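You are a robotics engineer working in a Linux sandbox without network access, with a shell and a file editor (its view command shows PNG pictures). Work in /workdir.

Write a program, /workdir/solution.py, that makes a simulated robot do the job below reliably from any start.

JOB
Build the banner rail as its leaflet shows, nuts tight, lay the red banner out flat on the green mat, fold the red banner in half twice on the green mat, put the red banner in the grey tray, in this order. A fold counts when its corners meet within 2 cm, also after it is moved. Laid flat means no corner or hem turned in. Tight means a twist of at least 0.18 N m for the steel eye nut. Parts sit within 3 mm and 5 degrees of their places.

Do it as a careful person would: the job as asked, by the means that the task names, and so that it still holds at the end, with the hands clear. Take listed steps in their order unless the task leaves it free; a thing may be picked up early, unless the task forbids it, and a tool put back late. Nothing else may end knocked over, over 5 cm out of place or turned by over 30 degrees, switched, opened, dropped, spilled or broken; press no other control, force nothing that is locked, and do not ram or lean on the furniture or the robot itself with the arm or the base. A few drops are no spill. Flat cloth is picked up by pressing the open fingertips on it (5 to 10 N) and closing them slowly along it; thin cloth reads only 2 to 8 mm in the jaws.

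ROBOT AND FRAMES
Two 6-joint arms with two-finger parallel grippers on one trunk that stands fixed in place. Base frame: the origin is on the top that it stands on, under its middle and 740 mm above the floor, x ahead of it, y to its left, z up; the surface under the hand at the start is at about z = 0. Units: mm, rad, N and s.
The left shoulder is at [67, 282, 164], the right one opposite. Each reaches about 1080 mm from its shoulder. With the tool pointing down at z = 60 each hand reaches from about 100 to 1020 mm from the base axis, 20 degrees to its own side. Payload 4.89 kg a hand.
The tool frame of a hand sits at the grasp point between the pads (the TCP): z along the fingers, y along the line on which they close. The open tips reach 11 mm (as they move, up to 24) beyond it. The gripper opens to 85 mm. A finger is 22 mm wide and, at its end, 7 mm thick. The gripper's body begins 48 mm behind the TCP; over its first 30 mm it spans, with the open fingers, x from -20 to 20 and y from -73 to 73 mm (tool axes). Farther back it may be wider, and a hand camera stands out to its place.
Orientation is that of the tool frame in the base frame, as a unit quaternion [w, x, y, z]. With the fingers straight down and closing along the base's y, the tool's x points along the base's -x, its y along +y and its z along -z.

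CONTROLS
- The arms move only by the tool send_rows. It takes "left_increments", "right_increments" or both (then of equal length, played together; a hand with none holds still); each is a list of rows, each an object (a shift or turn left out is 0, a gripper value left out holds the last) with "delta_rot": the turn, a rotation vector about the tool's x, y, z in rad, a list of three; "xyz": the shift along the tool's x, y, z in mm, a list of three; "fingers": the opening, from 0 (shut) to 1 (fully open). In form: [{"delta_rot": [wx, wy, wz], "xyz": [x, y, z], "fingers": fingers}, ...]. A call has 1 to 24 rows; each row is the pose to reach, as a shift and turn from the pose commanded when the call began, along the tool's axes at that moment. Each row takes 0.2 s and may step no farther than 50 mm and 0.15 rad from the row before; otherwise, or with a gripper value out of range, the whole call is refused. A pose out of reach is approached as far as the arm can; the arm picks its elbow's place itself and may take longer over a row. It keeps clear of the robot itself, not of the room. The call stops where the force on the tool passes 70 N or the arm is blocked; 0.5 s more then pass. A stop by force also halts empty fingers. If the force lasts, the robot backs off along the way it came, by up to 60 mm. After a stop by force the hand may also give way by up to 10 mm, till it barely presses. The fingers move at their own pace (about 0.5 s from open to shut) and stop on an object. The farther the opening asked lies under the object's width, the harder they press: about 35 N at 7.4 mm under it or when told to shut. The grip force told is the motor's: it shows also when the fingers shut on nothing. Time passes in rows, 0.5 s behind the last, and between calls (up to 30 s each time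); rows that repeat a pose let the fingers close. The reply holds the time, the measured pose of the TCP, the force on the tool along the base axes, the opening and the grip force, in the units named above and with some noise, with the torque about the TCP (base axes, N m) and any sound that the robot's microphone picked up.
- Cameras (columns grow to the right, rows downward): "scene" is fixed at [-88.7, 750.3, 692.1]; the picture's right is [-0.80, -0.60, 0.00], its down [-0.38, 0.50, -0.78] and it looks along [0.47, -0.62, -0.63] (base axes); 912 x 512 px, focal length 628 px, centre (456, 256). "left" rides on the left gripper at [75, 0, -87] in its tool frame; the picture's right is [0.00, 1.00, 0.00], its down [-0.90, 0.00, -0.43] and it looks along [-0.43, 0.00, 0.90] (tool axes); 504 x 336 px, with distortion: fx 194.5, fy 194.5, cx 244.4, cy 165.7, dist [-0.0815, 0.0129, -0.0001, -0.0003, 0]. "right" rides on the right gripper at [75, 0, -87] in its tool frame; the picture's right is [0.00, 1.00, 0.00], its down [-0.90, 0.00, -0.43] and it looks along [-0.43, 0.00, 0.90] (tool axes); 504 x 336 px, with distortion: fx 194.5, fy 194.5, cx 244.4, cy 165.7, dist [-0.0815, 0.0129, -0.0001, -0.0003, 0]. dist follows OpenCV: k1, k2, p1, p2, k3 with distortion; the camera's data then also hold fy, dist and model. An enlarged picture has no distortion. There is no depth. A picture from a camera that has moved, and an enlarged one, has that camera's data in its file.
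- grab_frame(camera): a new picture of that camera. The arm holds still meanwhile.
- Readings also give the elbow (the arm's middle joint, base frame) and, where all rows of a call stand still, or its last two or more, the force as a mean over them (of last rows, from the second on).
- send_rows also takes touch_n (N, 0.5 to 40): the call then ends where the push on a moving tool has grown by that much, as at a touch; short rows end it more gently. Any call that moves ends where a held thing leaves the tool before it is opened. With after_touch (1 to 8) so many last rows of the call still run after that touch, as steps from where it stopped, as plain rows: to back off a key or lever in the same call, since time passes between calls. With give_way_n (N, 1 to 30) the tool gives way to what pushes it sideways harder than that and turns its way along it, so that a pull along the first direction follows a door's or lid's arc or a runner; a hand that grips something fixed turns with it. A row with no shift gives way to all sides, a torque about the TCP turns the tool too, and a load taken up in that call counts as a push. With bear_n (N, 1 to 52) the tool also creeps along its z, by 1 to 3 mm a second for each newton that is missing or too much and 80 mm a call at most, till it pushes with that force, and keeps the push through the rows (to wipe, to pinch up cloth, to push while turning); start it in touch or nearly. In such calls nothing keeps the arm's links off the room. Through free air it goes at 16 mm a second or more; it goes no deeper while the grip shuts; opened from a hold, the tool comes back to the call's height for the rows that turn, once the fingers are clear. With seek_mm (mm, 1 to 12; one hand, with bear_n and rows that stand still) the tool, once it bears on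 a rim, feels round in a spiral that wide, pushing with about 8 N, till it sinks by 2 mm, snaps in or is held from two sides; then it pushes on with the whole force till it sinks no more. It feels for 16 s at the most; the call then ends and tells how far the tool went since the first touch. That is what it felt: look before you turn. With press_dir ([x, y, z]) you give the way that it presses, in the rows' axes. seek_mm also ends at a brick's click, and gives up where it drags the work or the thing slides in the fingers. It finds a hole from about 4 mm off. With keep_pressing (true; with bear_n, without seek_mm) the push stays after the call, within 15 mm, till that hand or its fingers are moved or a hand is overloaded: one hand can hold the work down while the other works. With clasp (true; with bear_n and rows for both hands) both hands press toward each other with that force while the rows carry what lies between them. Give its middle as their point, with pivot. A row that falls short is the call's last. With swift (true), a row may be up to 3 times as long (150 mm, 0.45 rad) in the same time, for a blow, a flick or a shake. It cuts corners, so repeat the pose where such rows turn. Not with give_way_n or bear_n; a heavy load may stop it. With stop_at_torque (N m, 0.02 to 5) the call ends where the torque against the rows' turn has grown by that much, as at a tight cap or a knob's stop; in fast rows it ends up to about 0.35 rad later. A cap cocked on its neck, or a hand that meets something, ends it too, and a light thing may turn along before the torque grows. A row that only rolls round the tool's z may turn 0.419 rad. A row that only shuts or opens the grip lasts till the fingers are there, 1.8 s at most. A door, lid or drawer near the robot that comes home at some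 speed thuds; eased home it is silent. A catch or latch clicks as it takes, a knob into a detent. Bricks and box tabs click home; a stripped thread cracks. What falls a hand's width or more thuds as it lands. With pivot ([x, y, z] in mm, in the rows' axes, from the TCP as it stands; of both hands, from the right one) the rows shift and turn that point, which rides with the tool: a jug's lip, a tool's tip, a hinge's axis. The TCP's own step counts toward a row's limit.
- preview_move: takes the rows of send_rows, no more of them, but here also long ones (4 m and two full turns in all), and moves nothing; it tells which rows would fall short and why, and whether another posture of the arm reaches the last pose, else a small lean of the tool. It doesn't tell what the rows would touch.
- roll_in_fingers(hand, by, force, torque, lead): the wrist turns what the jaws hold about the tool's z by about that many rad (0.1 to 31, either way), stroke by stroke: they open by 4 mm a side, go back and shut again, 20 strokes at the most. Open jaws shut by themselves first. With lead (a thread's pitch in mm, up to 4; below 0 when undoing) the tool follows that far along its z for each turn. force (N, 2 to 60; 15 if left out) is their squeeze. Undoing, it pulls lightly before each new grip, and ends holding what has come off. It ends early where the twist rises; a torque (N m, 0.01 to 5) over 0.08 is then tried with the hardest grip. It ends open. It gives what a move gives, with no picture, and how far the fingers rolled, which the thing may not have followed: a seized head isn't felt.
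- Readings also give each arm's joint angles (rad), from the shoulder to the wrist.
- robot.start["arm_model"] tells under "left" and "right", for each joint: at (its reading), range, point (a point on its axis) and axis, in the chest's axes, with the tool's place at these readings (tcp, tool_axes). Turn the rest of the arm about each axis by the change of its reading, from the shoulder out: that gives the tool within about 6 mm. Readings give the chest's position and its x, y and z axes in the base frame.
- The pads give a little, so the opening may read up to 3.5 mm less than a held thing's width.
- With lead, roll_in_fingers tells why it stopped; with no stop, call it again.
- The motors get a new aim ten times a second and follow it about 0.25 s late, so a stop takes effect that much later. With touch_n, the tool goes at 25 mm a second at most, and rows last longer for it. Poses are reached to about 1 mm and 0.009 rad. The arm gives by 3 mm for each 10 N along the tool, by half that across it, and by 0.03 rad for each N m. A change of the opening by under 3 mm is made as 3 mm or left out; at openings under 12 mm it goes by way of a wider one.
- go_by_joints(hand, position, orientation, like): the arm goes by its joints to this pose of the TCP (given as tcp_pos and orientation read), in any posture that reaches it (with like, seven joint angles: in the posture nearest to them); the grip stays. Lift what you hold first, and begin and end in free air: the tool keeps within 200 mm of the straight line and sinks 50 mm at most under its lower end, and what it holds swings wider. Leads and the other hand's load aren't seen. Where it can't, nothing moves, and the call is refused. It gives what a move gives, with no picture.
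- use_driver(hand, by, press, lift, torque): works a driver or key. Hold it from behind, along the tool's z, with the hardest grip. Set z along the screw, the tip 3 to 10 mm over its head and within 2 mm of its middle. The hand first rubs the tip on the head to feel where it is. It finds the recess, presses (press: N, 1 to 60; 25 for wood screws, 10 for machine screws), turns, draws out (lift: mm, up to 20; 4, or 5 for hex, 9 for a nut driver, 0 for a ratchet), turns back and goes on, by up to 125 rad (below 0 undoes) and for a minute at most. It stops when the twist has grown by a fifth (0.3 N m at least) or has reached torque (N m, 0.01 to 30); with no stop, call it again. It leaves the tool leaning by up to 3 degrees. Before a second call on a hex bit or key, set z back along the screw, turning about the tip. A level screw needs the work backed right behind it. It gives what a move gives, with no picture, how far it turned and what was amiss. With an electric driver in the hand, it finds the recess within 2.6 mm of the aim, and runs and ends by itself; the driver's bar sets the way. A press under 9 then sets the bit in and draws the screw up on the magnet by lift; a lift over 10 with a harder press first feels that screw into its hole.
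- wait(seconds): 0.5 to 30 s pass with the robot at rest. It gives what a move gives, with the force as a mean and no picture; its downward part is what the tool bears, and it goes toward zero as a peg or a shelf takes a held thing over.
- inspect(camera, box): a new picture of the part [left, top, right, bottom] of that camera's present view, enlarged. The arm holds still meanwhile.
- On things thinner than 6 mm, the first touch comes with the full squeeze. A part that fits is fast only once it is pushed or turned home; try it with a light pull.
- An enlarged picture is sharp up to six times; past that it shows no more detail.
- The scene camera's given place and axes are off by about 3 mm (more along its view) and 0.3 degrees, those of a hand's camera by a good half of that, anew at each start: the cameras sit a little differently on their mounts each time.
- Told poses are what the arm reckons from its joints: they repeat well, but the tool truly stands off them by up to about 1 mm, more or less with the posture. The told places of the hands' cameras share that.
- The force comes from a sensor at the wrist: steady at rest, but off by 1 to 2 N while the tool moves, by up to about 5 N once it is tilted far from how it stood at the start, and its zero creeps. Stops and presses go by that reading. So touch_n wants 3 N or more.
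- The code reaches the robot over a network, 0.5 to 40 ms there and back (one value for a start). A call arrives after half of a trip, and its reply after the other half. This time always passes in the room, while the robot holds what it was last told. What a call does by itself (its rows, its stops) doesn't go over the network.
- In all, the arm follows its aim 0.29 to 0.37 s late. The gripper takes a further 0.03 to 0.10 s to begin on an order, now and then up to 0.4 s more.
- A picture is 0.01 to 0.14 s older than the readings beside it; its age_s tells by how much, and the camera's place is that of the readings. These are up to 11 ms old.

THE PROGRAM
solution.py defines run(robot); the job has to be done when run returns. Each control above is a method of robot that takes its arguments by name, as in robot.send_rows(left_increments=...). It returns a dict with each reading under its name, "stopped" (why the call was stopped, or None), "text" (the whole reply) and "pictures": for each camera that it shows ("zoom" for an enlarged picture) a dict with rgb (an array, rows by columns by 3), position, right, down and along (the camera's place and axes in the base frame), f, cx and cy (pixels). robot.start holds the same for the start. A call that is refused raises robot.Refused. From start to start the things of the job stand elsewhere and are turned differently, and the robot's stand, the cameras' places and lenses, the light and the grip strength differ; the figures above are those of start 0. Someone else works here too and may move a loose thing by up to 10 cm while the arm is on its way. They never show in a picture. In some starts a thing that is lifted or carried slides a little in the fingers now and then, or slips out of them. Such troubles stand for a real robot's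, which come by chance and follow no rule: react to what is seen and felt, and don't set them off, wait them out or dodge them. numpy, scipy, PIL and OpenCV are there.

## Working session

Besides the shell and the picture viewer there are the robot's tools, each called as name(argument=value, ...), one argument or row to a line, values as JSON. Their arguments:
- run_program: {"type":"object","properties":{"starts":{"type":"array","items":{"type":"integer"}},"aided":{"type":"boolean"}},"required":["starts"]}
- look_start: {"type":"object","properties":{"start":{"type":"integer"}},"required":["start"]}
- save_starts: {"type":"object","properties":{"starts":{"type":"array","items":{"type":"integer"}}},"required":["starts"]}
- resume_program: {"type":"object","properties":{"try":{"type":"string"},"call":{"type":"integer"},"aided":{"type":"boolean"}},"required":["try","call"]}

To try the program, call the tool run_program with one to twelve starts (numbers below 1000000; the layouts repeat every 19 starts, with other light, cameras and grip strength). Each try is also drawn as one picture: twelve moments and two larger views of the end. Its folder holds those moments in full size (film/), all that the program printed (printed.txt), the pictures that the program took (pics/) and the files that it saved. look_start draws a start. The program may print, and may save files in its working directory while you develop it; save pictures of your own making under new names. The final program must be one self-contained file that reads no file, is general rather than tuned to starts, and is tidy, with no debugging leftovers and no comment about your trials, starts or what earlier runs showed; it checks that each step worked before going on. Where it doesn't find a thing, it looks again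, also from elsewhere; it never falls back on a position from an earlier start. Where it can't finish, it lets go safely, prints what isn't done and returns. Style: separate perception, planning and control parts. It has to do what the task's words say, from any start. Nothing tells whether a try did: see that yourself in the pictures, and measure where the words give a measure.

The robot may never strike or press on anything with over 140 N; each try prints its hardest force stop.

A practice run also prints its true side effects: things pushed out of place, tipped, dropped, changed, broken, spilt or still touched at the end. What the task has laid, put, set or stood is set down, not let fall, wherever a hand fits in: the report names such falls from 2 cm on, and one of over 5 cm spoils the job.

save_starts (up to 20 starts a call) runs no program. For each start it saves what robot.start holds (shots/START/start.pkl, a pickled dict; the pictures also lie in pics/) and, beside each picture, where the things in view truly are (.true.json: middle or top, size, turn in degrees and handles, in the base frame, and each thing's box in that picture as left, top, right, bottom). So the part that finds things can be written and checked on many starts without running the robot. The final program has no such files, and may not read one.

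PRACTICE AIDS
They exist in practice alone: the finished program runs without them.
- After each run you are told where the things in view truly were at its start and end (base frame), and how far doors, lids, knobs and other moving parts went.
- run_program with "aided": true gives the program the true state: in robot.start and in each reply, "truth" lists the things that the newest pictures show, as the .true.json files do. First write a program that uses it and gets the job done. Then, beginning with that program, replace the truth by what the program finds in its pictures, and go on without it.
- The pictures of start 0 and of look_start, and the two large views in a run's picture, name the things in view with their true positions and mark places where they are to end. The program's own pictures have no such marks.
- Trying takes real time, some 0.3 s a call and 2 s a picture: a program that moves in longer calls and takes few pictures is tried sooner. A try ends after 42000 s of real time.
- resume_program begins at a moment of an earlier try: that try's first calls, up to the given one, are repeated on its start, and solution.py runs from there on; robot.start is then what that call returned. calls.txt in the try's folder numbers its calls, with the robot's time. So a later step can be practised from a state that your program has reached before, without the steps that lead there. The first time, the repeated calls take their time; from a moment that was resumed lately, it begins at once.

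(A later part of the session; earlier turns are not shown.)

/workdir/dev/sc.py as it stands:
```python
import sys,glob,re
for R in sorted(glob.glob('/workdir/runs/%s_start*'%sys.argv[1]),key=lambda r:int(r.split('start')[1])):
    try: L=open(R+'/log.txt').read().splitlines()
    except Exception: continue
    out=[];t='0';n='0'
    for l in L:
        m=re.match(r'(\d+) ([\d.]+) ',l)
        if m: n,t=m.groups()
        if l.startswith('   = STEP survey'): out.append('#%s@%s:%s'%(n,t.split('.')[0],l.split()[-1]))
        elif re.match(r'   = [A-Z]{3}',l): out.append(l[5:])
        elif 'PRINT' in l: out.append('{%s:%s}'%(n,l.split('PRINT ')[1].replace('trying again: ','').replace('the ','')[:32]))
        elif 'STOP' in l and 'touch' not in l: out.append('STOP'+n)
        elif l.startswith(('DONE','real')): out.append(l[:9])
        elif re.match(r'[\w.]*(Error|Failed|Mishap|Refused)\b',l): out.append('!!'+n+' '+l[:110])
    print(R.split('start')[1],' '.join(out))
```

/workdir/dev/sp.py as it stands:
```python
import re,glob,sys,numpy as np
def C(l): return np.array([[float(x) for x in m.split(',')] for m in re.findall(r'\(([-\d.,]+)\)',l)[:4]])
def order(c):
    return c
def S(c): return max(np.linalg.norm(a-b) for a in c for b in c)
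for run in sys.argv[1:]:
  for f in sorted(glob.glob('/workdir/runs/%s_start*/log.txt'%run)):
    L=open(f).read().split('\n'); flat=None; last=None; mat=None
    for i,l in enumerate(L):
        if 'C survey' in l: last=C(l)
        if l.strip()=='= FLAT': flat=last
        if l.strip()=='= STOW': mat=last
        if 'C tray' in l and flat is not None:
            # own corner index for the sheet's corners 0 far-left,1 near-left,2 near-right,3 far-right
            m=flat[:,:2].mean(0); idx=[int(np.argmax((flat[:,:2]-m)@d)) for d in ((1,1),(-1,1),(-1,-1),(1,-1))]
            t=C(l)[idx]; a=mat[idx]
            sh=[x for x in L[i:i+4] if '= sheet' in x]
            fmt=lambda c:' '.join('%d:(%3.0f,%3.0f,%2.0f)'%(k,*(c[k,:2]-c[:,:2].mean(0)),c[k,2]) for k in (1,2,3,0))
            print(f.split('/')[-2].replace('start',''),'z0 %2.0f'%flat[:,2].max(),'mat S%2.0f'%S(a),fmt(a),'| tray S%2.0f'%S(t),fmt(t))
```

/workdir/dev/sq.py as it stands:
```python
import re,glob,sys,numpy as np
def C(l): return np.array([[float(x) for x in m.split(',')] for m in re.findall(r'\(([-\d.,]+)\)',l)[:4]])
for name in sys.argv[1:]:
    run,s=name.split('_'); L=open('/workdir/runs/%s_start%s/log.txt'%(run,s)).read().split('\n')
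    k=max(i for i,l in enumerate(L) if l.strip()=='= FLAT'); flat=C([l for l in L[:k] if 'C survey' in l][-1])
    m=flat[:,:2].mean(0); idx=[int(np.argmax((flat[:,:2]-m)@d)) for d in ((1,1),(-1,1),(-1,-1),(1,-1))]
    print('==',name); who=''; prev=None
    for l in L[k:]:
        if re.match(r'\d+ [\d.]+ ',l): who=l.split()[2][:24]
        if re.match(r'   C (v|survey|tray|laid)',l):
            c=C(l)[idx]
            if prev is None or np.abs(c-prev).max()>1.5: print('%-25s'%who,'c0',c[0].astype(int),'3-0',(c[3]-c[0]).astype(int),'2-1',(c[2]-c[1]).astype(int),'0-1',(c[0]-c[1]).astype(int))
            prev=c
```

View /workdir/view/a.png

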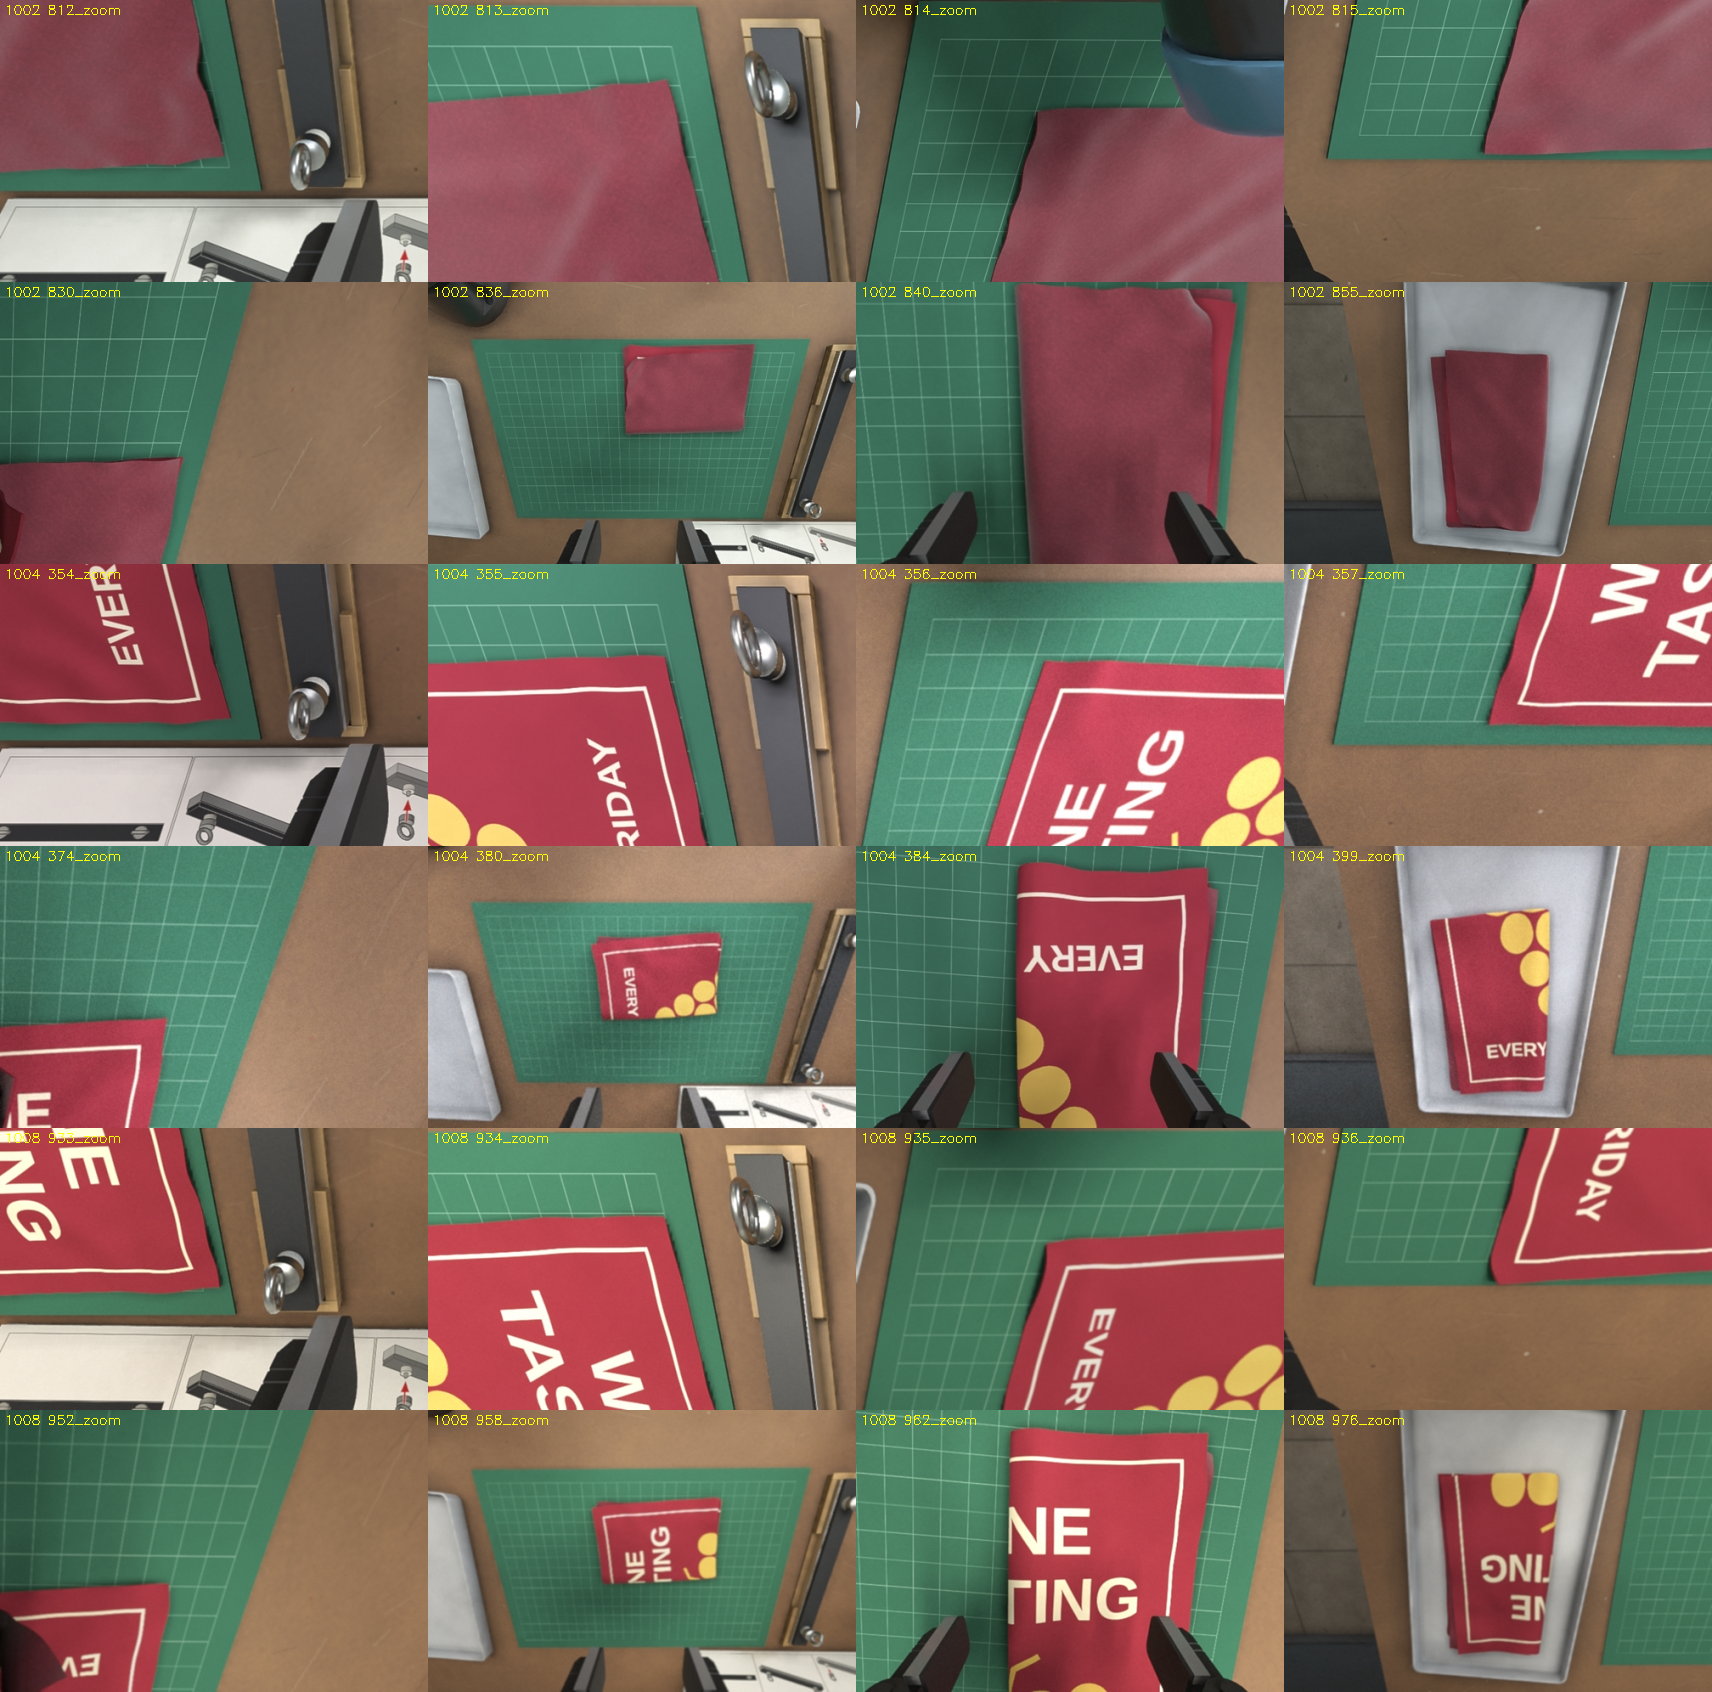

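```bash
cd /workdir; ls runs | sed 's/_start.*//' | uniq -c | tail -14; python dev/sp.py 055 056 057 058 059 060 061 064 2>/dev/null | cut -c1-200
```

```text
      1 052
      1 053
      1 054
     12 055
     12 056
      1 057
     12 058
      3 059
      1 060
      1 061
     12 062
      6 063
     12 064
     12 065
055_228 z0  4 mat S15 1:( -0,  2, 4) 2:( -1,  0, 6) 3:( -5,  4, 7) 0:(  7, -6, 9) | tray S15 1:(  1,  1, 5) 2:(  1, -3, 7) 3:( -6, -4, 8) 0:(  5,  6, 9)
055_231 z0 14 mat S12 1:(  2, -2, 4) 2:( -0, -1, 6) 3:( -4,  5,10) 0:(  4, -3,15) | tray S167 1:(-122, 13, 5) 2:( 42, -4, 5) 3:( 38, -9, 8) 0:( 44, -1,13)
055_233 z0 10 mat S15 1:(  2,  0, 4) 2:( -4,  1, 6) 3:( -3,  5, 7) 0:(  6, -7, 7) | tray S11 1:(  2, -2, 5) 2:(  1, -2, 9) 3:( -5, -2,10) 0:(  2,  6,12)
055_240 z0  4 mat S10 1:(  3, -0, 4) 2:( -0, -1, 6) 3:( -4,  5, 7) 0:(  2, -3, 7) | tray S28 1:( -9,-11, 5) 2:( -1, -2, 7) 3:(  1,  4, 8) 0:(  9, 10,10)
055_241 z0  7 mat S12 1:( -0,  1, 4) 2:( -2,  1, 6) 3:( -4,  3, 6) 0:(  6, -4,10) | tray S12 1:( -0, -5, 5) 2:(  0,  0, 9) 3:( -2,  0,11) 0:(  2,  5,11)
055_243 z0 11 mat S 9 1:(  4, -0, 4) 2:( -1, -1, 6) 3:( -4,  4, 7) 0:(  0, -2, 8) | tray S 8 1:(  0, -2, 5) 2:(  3, -1, 8) 3:( -3, -1, 9) 0:(  0,  4,10)
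056_248 z0  6 mat S12 1:(  3,  0, 4) 2:( -2,  0, 6) 3:( -3,  5, 7) 0:(  3, -5, 7) | tray S31 1:( -4,  1, 5) 2:(  0, -5, 5) 3:( -4,-10, 5) 0:(  7, 14,21)
056_250 z0  5 mat S13 1:( -2, -0, 4) 2:( -2, -3, 6) 3:( -4,  5, 8) 0:(  8, -1, 8) | tray S169 1:(-120, 30, 5) 2:( 40,-24, 5) 3:( 34,-16, 8) 0:( 47, 10, 8)
056_267 z0 10 mat S13 1:(  2, -2, 4) 2:( -2, -2, 6) 3:( -4,  7, 6) 0:(  4, -2,10) | tray S21 1:( -1,  2,11) 2:(  4, -4,12) 3:( -2, -3,13) 0:( -1,  4,31)
056_281 z0  7 mat S11 1:(  2, -0, 4) 2:( -3, -2, 8) 3:( -3,  5,12) 0:(  3, -2,12) | tray S35 1:(  6, -4, 5) 2:(  4, -8,12) 3:( -7,-11,17) 0:( -4, 24,17)
058_300 z0  7 mat S10 1:(  2,  3, 4) 2:( -1, -1, 6) 3:( -4,  3, 6) 0:(  2, -5, 8) | tray S10 1:( -2, -2, 5) 2:(  2, -0, 6) 3:( -2, -3, 7) 0:(  2,  6, 9)
058_302 z0  4 mat S16 1:(  0,  2, 4) 2:( -3, -0, 6) 3:( -4,  5, 7) 0:(  7, -6, 9) | tray S 6 1:(  2, -2, 5) 2:(  1, -0, 7) 3:( -3, -2, 8) 0:(  1,  4, 9)
058_303 z0 13 mat S13 1:(  1,  0, 4) 2:( -3, -0, 6) 3:( -4,  4, 6) 0:(  5, -4, 9) | tray S21 1:(  1, -5, 5) 2:(  3, -2, 9) 3:( -7, -2, 8) 0:(  3, 10,20)
058_304 z0  4 mat S13 1:( -2,  1, 4) 2:(  0,  1, 6) 3:( -4,  4, 6) 0:(  5, -6, 7) | tray S 8 1:( -1, -2, 5) 2:(  2, -0, 8) 3:( -4, -0, 9) 0:(  3,  4, 9)
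058_305 z0  4 mat S14 1:(  4,  2, 4) 2:( -3,  0, 6) 3:( -5,  4, 7) 0:(  4, -6, 9) | tray S15 1:( -2,  2, 5) 2:(  2, -2, 7) 3:( -6, -4, 8) 0:(  6,  4,10)
058_310 z0 13 mat S17 1:(  0,  2, 4) 2:( -1,  1, 6) 3:( -5,  3, 6) 0:(  6, -7,14) | tray S17 1:(  1,  1, 5) 2:( -1, -5, 7) 3:( -5, -3, 8) 0:(  5,  7,18)
058_311 z0  4 mat S19 1:( -2,  2, 4) 2:( -4,  0, 6) 3:( -4,  6, 7) 0:( 10, -8, 9) | tray S15 1:(  2, -2, 5) 2:(  2, -1, 7) 3:( -4, -5, 8) 0:(  1,  9,11)
064_330 z0  6 mat S19 1:( -3, -2, 5) 2:( -3,  0, 9) 3:( -5,  7, 8) 0:( 10, -5,10) | tray S16 1:(  2, -4, 6) 2:(  2, -2, 8) 3:( -4, -4, 9) 0:(  1, 10,11)
064_330 z0  6 mat S19 1:( -3, -2, 5) 2:( -3,  0, 9) 3:( -5,  7, 8) 0:( 10, -5,10) | tray S16 1:(  2, -4, 6) 2:(  2, -2, 8) 3:( -4, -4, 9) 0:(  1, 10,11)
064_331 z0 14 mat S16 1:(  2, -1, 4) 2:(  1,  0, 6) 3:( -5,  6, 4) 0:(  3, -5,12) | tray S13 1:(  2,  1, 5) 2:(  2,  0, 7) 3:( -5, -5, 6) 0:(  2,  3,14)
064_331 z0 14 mat S16 1:(  2, -1, 4) 2:(  1,  0, 6) 3:( -5,  6, 4) 0:(  3, -5,12) | tray S13 1:(  2,  1, 5) 2:(  2,  0, 7) 3:( -5, -5, 6) 0:(  2,  3,14)
064_332 z0 11 mat S20 1:( -0,  2, 4) 2:( -2,  2, 6) 3:( -6,  5,13) 0:(  9, -8, 8) | tray S15 1:( -2, -4, 5) 2:(  1,  0, 6) 3:( -4, -4,13) 0:(  5,  7,10)
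064_332 z0 11 mat S20 1:( -0,  2, 4) 2:( -2,  2, 6) 3:( -6,  5,13) 0:(  9, -8, 8) | tray S15 1:( -2, -4, 5) 2:(  1,  0, 6) 3:( -4, -4,13) 0:(  5,  7,10)
064_333 z0  4 mat S17 1:(  1,  2, 5) 2:( -2,  0, 7) 3:( -5,  5, 8) 0:(  6, -7,11) | tray S23 1:(  2, -4, 9) 2:( -3, -6,10) 3:( -7, -4,11) 0:(  7, 12,19)
064_333 z0  4 mat S17 1:(  1,  2, 5) 2:( -2,  0, 7) 3:( -5,  5, 8) 0:(  6, -7,11) | tray S23 1:(  2, -4, 9) 2:( -3, -6,10) 3:( -7, -4,11) 0:(  7, 12,19)
064_334 z0 11 mat S19 1:(  2,  2, 4) 2:(  1,  0, 6) 3:( -7,  6, 5) 0:(  3, -8,10) | tray S14 1:(  0, -0, 5) 2:(  1,  2, 6) 3:( -6, -5, 6) 0:(  4,  4,11)
064_334 z0 11 mat S19 1:(  2,  2, 4) 2:(  1,  0, 6) 3:( -7,  6, 5) 0:(  3, -8,10) | tray S14 1:(  0, -0, 5) 2:(  1,  2, 6) 3:( -6, -5, 6) 0:(  4,  4,11)
064_335 z0  6 mat S13 1:( -0,  2, 4) 2:( -1,  2, 6) 3:( -4,  2, 7) 0:(  6, -6, 9) | tray S18 1:(  1, -6, 5) 2:(  1, -1,11) 3:( -5, -2,11) 0:(  3,  9,14)
064_335 z0  6 mat S13 1:( -0,  2, 4) 2:( -1,  2, 6) 3:( -4,  2, 7) 0:(  6, -6, 9) | tray S18 1:(  1, -6, 5) 2:(  1, -1,11) 3:( -5, -2,11) 0:(  3,  9,14)
064_336 z0 11 mat S16 1:(  0,  3, 4) 2:( -4,  3, 6) 3:( -2,  3, 7) 0:(  6, -9, 7) | tray S10 1:( -0, -2, 5) 2:( -0, -2, 7) 3:( -2, -1, 8) 0:(  4,  6, 9)
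064_336 z0 11 mat S16 1:(  0,  3, 4) 2:( -4,  3, 6) 3:( -2,  3, 7) 0:(  6, -9, 7) | tray S10 1:( -0, -2, 5) 2:( -0, -2, 7) 3:( -2, -1, 8) 0:(  4,  6, 9)
064_337 z0  5 mat S12 1:(  4,  2, 4) 2:(  2, -2, 6) 3:( -8,  2, 7) 0:(  1, -2, 9) | tray S11 1:(  1,  2, 5) 2:(  3,  2, 6) 3:( -4, -6,10) 0:( -1,  2,11)
064_337 z0  5 mat S12 1:(  4,  2, 4) 2:(  2, -2, 6) 3:( -8,  2, 7) 0:(  1, -2, 9) | tray S11 1:(  1,  2, 5) 2:(  3,  2, 6) 3:( -4, -6,10) 0:( -1,  2,11)
064_338 z0  5 mat S15 1:(  2,  1, 4) 2:( -2,  1, 6) 3:( -4,  4, 7) 0:(  4, -7,10) | tray S12 1:( -1, -2, 5) 2:(  2, -2, 7) 3:( -3, -4, 8) 0:(  2,  7,11)
064_338 z0  5 mat S15 1:(  2,  1, 4) 2:( -2,  1, 6) 3:( -4,  4, 7) 0:(  4, -7,10) | tray S12 1:( -1, -2, 5) 2:(  2, -2, 7) 3:( -3, -4, 8) 0:(  2,  7,11)
064_339 z0  7 mat S13 1:( -1,  0, 4) 2:(  0, -1, 5) 3:( -4,  5, 6) 0:(  5, -4, 9) | tray S10 1:(  1, -2, 5) 2:(  3, -0, 6) 3:( -4, -2, 7) 0:(  0,  5,12)
064_339 z0  7 mat S13 1:( -1,  0, 4) 2:(  0, -1, 5) 3:( -4,  5, 6) 0:(  5, -4, 9) | tray S10 1:(  1, -2, 5) 2:(  3, -0, 6) 3:( -4, -2, 7) 0:(  0,  5,12)
064_340 z0  7 mat S32 1:( 13, 17, 5) 2:( -4, -4, 6) 3:(-12,  0, 6) 0:(  2,-13, 9) | tray S25 1:(-16,  6, 6) 2:(  5, -5,10) 3:(  4, -8,12) 0:(  7,  8,12)
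064_340 z0  7 mat S32 1:( 13, 17, 5) 2:( -4, -4, 6) 3:(-12,  0, 6) 0:(  2,-13, 9) | tray S25 1:(-16,  6, 6) 2:(  5, -5,10) 3:(  4, -8,12) 0:(  7,  8,12)
```

```bash
cd /workdir; python dev/sq.py 064_340 064_333 064_330 058_311 | cut -c1-130; grep -n "C " runs/064_start340/log.txt | tail -32 | cut -c1-150
```

```text
== 064_340
come_over<come_down       c0 [510 186   4] 3-0 [  34 -436    0] 2-1 [  32 -424    3] 0-1 [274  33   0]
press<pinch               c0 [516 167   4] 3-0 [  28 -393    0] 2-1 [  27 -390    4] 0-1 [275  27   0]
rise<pinch                c0 [515 165   4] 3-0 [  29 -387    0] 2-1 [  27 -388    3] 0-1 [274  25   0]
carry<first_fold          c0 [ 474 -245   21] 3-0 [ -2 -22   6] 2-1 [-15  -8  -1] 0-1 [263  20  -6]
carry<first_fold          c0 [ 522 -182    4] 3-0 [0 1 2] 2-1 [-16 -24   3] 0-1 [260 -25  -2]
carry<second_fold         c0 [ 525 -175    8] 3-0 [-1  2  5] 2-1 [-14 -24   4] 0-1 [261 -18   2]
clamp<second_fold         c0 [ 527 -172    8] 3-0 [-4 -1  6] 2-1 [-15 -25   3] 0-1 [251 -12   2]
carry<second_fold         c0 [ 393 -181  141] 3-0 [-10   6   5] 2-1 [-15 -24   2] 0-1 [118 -21 135]
carry<second_fold         c0 [ 265 -188   29] 3-0 [-11   9  -4] 2-1 [-12 -24  12] 0-1 [-10 -28  24]
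draw_off<second_fold      c0 [ 256 -186    9] 3-0 [-14  13  -3] 2-1 [-17 -20   1] 0-1 [-11 -29   4]
raise_fold<stow           c0 [ 258 -186    9] 3-0 [-14  13  -3] 2-1 [-18 -19   1] 0-1 [-12 -28   4]
clamp<stow                c0 [ 247 -179   25] 3-0 [-13  15 -13] 2-1 [-22 -14   7] 0-1 [-14 -27  19]
clamp<stow                c0 [ 253 -182   27] 3-0 [-13  12 -14] 2-1 [-20 -20   4] 0-1 [-10 -31  18]
carry<stow                c0 [284  13 303] 3-0 [-15  -2 -15] 2-1 [-20  -1  19] 0-1 [-7  2 34]
stow<step                 c0 [ 440 -593  304] 3-0 [  3 -15 -16] 2-1 [ 10 -17  17] 0-1 [ 7 -7 34]
carry<stow                c0 [ 600 -535   54] 3-0 [  0 -16 -15] 2-1 [ 13 -16  16] 0-1 [13 -5 33]
stow<step                 c0 [ 623 -524   12] 3-0 [ -3 -16   0] 2-1 [ 21 -11   4] 0-1 [23  2  6]
== 064_333
come_over<come_down       c0 [527 158   4] 3-0 [  -8 -430    0] 2-1 [  -5 -435    0] 0-1 [275  -3   0]
press<pinch               c0 [524 141   4] 3-0 [  -5 -392    0] 2-1 [  -7 -392    0] 0-1 [275   0   0]
rise<pinch                c0 [523 141   4] 3-0 [  -4 -388    0] 2-1 [  -6 -391    0] 0-1 [274   0   0]
carry<first_fold          c0 [ 480 -255   21] 3-0 [-6 -2  4] 2-1 [-11  -2   0] 0-1 [269  15  -5]
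carry<first_fold          c0 [ 529 -179    4] 3-0 [-1 -2  1] 2-1 [-2 -4  2] 0-1 [277  -1  -3]
carry<second_fold         c0 [ 531 -174    7] 3-0 [-2  1  4] 2-1 [-2 -4  2] 0-1 [276   4   0]
carry<second_fold         c0 [ 394 -183  138] 3-0 [-10   7   5] 2-1 [-2 -4  2] 0-1 [138  -5 131]
carry<second_fold         c0 [ 256 -187   23] 3-0 [-12  10  -3] 2-1 [-2 -4  2] 0-1 [  7 -10  16]
draw_off<second_fold      c0 [ 230 -179   11] 3-0 [-11  12  -3] 2-1 [-3 -2  2] 0-1 [ 5 -9  6]
raise_fold<stow           c0 [ 232 -179   11] 3-0 [-11  12  -3] 2-1 [-3 -2  2] 0-1 [ 6 -9  6]
clamp<stow                c0 [ 211 -153   14] 3-0 [-9 19 -4] 2-1 [-2 -4  2] 0-1 [  8 -23   9]
clamp<stow                c0 [ 213 -155   12] 3-0 [-10  17  -2] 2-1 [-2 -4  2] 0-1 [  9 -22   5]
carry<stow                c0 [278  24 280] 3-0 [-19  -2 -18] 2-1 [ 0 -2  8] 0-1 [21 29 27]
stow<step                 c0 [ 252 -607  283] 3-0 [  0 -18 -20] 2-1 [-6 -6  9] 0-1 [-27  14  37]
carry<stow                c0 [ 427 -630   31] 3-0 [ -8 -12 -13] 2-1 [-7 -9 -6] 0-1 [-9  5 12]
stow<step                 c0 [ 446 -627   19] 3-0 [-14 -16  -8] 2-1 [-5 -2  1] 0-1 [ 5 16 10]
== 064_330
come_over<come_down       c0 [528 156   4] 3-0 [  -7 -429    2] 2-1 [  -7 -432    2] 0-1 [269  -7   0]
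press<pinch               c0 [533 138   4] 3-0 [  -7 -389    3] 2-1 [  -5 -393    2] 0-1 [275  -8   0]
rise<pinch                c0 [533 139   4] 3-0 [  -6 -384    4] 2-1 [  -2 -389    2] 0-1 [275  -5   0]
carry<first_fold          c0 [ 536 -246   22] 3-0 [  2 -35   7] 2-1 [-2  0  4] 0-1 [269  30  -2]
carry<first_fold          c0 [ 493 -177    4] 3-0 [-4 -1  6] 2-1 [0 1 3] 0-1 [278   4  -2]
carry<second_fold         c0 [ 494 -170    5] 3-0 [-5 -1  6] 2-1 [0 1 3] 0-1 [278  11  -1]
clamp<second_fold         c0 [ 494 -166    4] 3-0 [-9 -8 25] 2-1 [0 1 4] 0-1 [277  15  -1]
carry<second_fold         c0 [ 367 -178  134] 3-0 [-17   6   6] 2-1 [0 1 3] 0-1 [148   2 128]
carry<second_fold         c0 [ 228 -184   20] 3-0 [-12   9   2] 2-1 [0 2 4] 0-1 [12 -4 14]
draw_off<second_fold      c0 [ 225 -181   10] 3-0 [-15  12  -2] 2-1 [0 2 3] 0-1 [13 -3  5]
clamp<stow                c0 [ 213 -171   20] 3-0 [-13  13  -9] 2-1 [-1  2  4] 0-1 [12 -4 13]
clamp<stow                c0 [ 215 -172   20] 3-0 [-14  11 -10] 2-1 [-1  2  5] 0-1 [13 -4 16]
carry<stow                c0 [252  18 294] 3-0 [-15  -1 -11] 2-1 [1 2 0] 0-1 [18  5  8]
stow<step                 c0 [ 334 -570  295] 3-0 [ -3 -16 -10] 2-1 [-4 -1  0] 0-1 [-8 15  8]
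carry<stow                c0 [ 500 -565   45] 3-0 [ -6 -15  -9] 2-1 [-4 -2  1] 0-1 [-6 14 11]
stow<step                 c0 [ 525 -562   11] 3-0 [ -5 -15  -2] 2-1 [0 1 2] 0-1 [-1 14  5]
== 058_311
come_over<come_down       c0 [514 162   4] 3-0 [   6 -434    0] 2-1 [   9 -436    0] 0-1 [273   5   0]
press<pinch               c0 [515 142   4] 3-0 [  10 -391    0] 2-1 [  10 -394    0] 0-1 [274   6   0]
rise<pinch                c0 [515 142   4] 3-0 [  10 -388    0] 2-1 [  12 -391    0] 0-1 [274   6   0]
carry<first_fold          c0 [ 529 -252   21] 3-0 [ 2 -8  5] 2-1 [-3 -3  5] 0-1 [268  18  -2]
carry<first_fold          c0 [ 489 -177    4] 3-0 [-2 -2  1] 2-1 [0 0 2] 0-1 [278   4   0]
carry<second_fold         c0 [ 490 -170    4] 3-0 [-3 -5  4] 2-1 [-1 -1  2] 0-1 [277  11   0]
clamp<second_fold         c0 [ 490 -165    4] 3-0 [-1 -8  3] 2-1 [-1  0  2] 0-1 [272  18   0]
carry<second_fold         c0 [ 371 -177  136] 3-0 [-22   0   7] 2-1 [-1  0  2] 0-1 [152   6 132]
carry<second_fold         c0 [ 224 -187   20] 3-0 [-9  7  3] 2-1 [-2  0  2] 0-1 [ 9 -4 16]
draw_off<second_fold      c0 [ 219 -184    9] 3-0 [-14  13  -2] 2-1 [-2 -1  2] 0-1 [13 -9  5]
clamp<stow                c0 [ 209 -176   19] 3-0 [-11  11  -9] 2-1 [-1  1  6] 0-1 [ 8 -4 15]
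clamp<stow                c0 [ 209 -175   23] 3-0 [ -9   8 -13] 2-1 [-2  1  2] 0-1 [ 3 -1 19]
carry<stow                c0 [248  14 297] 3-0 [-12  -5 -10] 2-1 [2 1 2] 0-1 [12 12 10]
stow<step                 c0 [ 330 -567  297] 3-0 [  6 -12 -10] 2-1 [0 0 3] 0-1 [-9  9 10]
carry<stow                c0 [ 500 -560   47] 3-0 [  4 -13 -11] 2-1 [0 0 2] 0-1 [-7 10 11]
stow<step                 c0 [ 527 -556   11] 3-0 [ -5 -14  -3] 2-1 [0 1 2] 0-1 [-1 11  6]
142:   C v (515,165,4) (241,140,4) (268,-248,7) (544,-222,4) open 0.91 top 49.0
143:   C pinched True (515,165,4) (241,140,4) (268,-248,7) (544,-222,4) open 0.91 top 49.0
145:   C v (474,-245,21) (211,-265,27) (196,-273,26) (472,-267,27) open 0.09 top 241.0
147:   C v (522,-182,4) (262,-157,6) (246,-181,9) (522,-181,6) open 0.51 top 28.0
148:   C laid (522,-182,4) (262,-157,6) (246,-181,9) (522,-181,6) open 0.51 top 28.0
150:   C v (522,-182,4) (262,-157,6) (247,-181,10) (522,-181,6) open 0.52 top 24.0
152:   C v (522,-181,4) (262,-157,6) (247,-181,10) (522,-180,6) open 0.52 top 24.0
158:   C v (522,-181,4) (262,-157,6) (247,-181,10) (523,-180,6) open 0.52 top 24.0
160:   C v (525,-175,8) (264,-157,6) (250,-181,10) (524,-173,13) open 0.35 top 161.0
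162:   C v (527,-172,8) (276,-160,6) (261,-185,9) (523,-173,14) open 0.33 top 161.0
164:   C v (393,-181,141) (275,-160,6) (260,-184,8) (383,-175,146) open 0.28 top 154.0
168:   C v (265,-188,29) (275,-160,5) (263,-184,17) (254,-179,25) open 0.25 top 33.0
169:   C laid (265,-188,29) (275,-160,5) (263,-184,17) (254,-179,25) open 0.25 top 33.0
171:   C v (256,-186,9) (267,-157,5) (250,-177,6) (242,-173,6) open 0.27 top 30.0
172:   C laid (256,-186,9) (267,-157,5) (250,-177,6) (242,-173,6) open 0.27 top 30.0
174:   C v (256,-186,9) (267,-156,5) (250,-177,6) (242,-173,6) open 0.27 top 29.0
178:   C survey (256,-186,9) (267,-156,5) (250,-177,6) (242,-173,6) open 0.27 top 29.0
184:   C v (256,-186,9) (267,-156,5) (250,-177,6) (242,-173,6) open 0.27 top 29.0
188:   C v (256,-186,9) (267,-156,5) (250,-177,6) (242,-173,6) open 0.27 top 29.0
190:   C v (256,-186,9) (268,-157,5) (250,-177,6) (242,-173,6) open 0.26 top 29.0
192:   C v (258,-186,9) (270,-158,5) (252,-177,6) (244,-173,6) open 0.23 top 44.0
194:   C v (247,-179,25) (261,-152,6) (239,-166,13) (234,-164,12) open 0.22 top 45.0
196:   C v (253,-182,27) (263,-151,9) (243,-171,13) (240,-170,13) open 0.21 top 46.0
198:   C v (253,-182,27) (263,-151,9) (243,-171,13) (240,-170,13) open 0.25 top 46.0
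201:   C v (253,-182,27) (263,-151,9) (243,-171,13) (240,-170,13) open 0.25 top 46.0
203:   C v (284,13,303) (291,11,269) (271,10,288) (269,11,288) open 0.07 top 303.0
205:   C v (440,-593,304) (433,-586,270) (443,-603,287) (443,-608,288) open 0.07 top 304.0
208:   C v (600,-535,54) (587,-530,21) (600,-546,37) (600,-551,39) open 0.24 top 54.0
210:   C v (623,-524,12) (600,-526,6) (621,-537,10) (620,-540,12) open 0.26 top 30.0
213:   C tray (623,-524,12) (600,-526,6) (621,-537,10) (620,-540,12) open 0.26 top 30.0
219:   C tray (623,-524,12) (600,-526,6) (621,-537,10) (620,-540,12) open 0.26 top 30.0
229:   C patted (623,-523,12) (600,-525,6) (621,-537,10) (621,-540,12) open 0.26 top 30.0
```

```bash
cd /workdir; for s in 1002 1004 1008; do echo == $s; grep -n inspect runs/065_start$s/calls.txt | tail -13 | tr '\n' ';'; echo; done; grep -n "FLAT" -B3 -A6 runs/064_start340/log.txt | cut -c1-140; python dev/sc.py 064 | sed 's/STOP[0-9]* //g' | cut -c1-420 | grep -E "^ *(340|333)"; cat dev/p1.py | head -40
```

```text
== 1002
743:743 1171.2 s inspect;745:745 1173.1 s inspect;750:750 1179.5 s inspect;752:752 1181.6 s inspect;753:753 1181.6 s inspect;754:754 1181.7 s inspect;755:755 1181.7 s inspect;757:757 1184.0 s inspect;765:765 1204.3 s inspect;770:770 1216.4 s inspect;776:776 1228.9 s inspect;780:780 1233.1 s inspect;794:794 1273.7 s inspect;
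== 1004
301:301 509.0 s inspect;303:303 512.0 s inspect;308:308 518.5 s inspect;310:310 520.7 s inspect;311:311 520.7 s inspect;312:312 520.7 s inspect;313:313 520.7 s inspect;315:315 523.0 s inspect;323:323 544.0 s inspect;328:328 556.1 s inspect;334:334 567.9 s inspect;338:338 572.6 s inspect;352:352 611.6 s inspect;
== 1008
859:859 1391.7 s inspect;861:861 1393.4 s inspect;870:870 1408.2 s inspect;872:872 1410.3 s inspect;873:873 1410.3 s inspect;874:874 1410.4 s inspect;875:875 1410.4 s inspect;877:877 1412.7 s inspect;885:885 1429.4 s inspect;890:890 1441.0 s inspect;896:896 1453.2 s inspect;900:900 1457.4 s inspect;914:914 1497.2 s inspect;
129-85   pic 023_find_raised_corner
130-86   pic 024_find_raised_corner
131-   = raised None (1.1,1.8,3.5,1.4)
132:   = FLAT
133-   = pinch [l (520.4,-27.4) in95 yaw0.09] [r (266.9,-54.8) in95 yaw0.09]
134-87 126.3 come_over<come_down  l(529.9,-26.1,99.2) F(0.4,-1.2,-0.8) T-0.01 j0.62 w49.9 r(257.3,-55.5,100.9) F(-0.2,0.0,-0.2) T0.01 j0.70 
135-   C v (510,186,4) (236,153,4) (268,-271,7) (544,-250,4) open 1.0 top 13.0
136-88   pic 025_expect_unmoved
137-89 127.6 come_down<pinch  l(522.7,-26.9,30.1) F(-0.1,-0.8,-1.0) T-0.01 j0.62 w49.9 r(264.8,-54.7,30.2) F(0.0,-0.2,0.4) T0.00 j0.68 w49.9
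138-   C v (510,186,4) (236,153,4) (268,-271,7) (544,-250,4) open 1.0 top 13.0
333 #5@3:0.21/o0.22 COR OPP NONXT #33@50:0.46/o0.45 COR OPP NONXT #61@97:0.62/o0.58 COR OPP {77:banner slipped out of left hand} #82@131:0.43/o0.42 COR OPP NXT0 #117@193:0.94/o0.92 HEM+1 #130@216:0.96/o0.93 WIP #141@235:0.97/o0.94 STR #148@244:0.99/o0.96 STR #155@253:1.02/o1.00 FLAT FOLD2 #181@299:0.27/S17 STOW WID4.4 END/S23 STOWED1 END/S23 PAT (442.6,-641.9) PATTED/S22 DONE real 1273
340 #5@3:0.24/o0.25 COR OPP NXT0 #40@63:1.00/o0.99 WIP #51@80:1.00/o1.00 STR #59@92:1.00/o0.98 SCR #73@111:0.97/o0.97 PLA #80@121:1.01/o1.00 FLAT FOLD2 #106@167:0.27/S32 STOW WID4.4 END/S25 STOWED1 END/S25 PAT (624.1,-531.7) PATTED/S26 DONE real 812.
def go(robot):
    arms=Arms(robot); eyes=Eyes(arms); scene=Scene()
    arms.travel({'left':(vec(400,400,330),tool(0)),'right':OVERVIEW},330)
    view=eyes.whole('right'); scene.mat=mat=find_mat([view]); scene.leaflet=arms.leaflet=find_leaflet(view,mat)
    log('mat',show(mat),'banner',banner() and banner().get('centre'))
    fingers=Fingers(arms,eyes,scene)
    for spot in (vec(282,-245),vec(330,-330),vec(400,-320),vec(500,-300)):
        for yaw,lean,opening in ((0,0,14),(0,0,30),(0,0,0),(0,0.12,14),(1.57,0,14)):
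            s=Slide('right',spot,vec(-7,0),tool(yaw,lean),opening)
            arms.travel({'right':hovering(s,30)[:2]},60 if arms.position('right')[2]<100 else 150,opening=20)
            arms.follow([{'right':hovering(s,6)}],step=30)
            log('   = try',f1(spot),yaw,lean,opening,f1(arms.joints('right')*57.3))
            fingers.press({'right':[(s.shift*k/2,None) for k in (1,2)]},8.0,6.0)
            r=arms.state
            if r['stopped']: log('   ',r['stopped'])
            fingers.rise(['right'],30)
LIMIT[0]=215
run=guarded(go)
```

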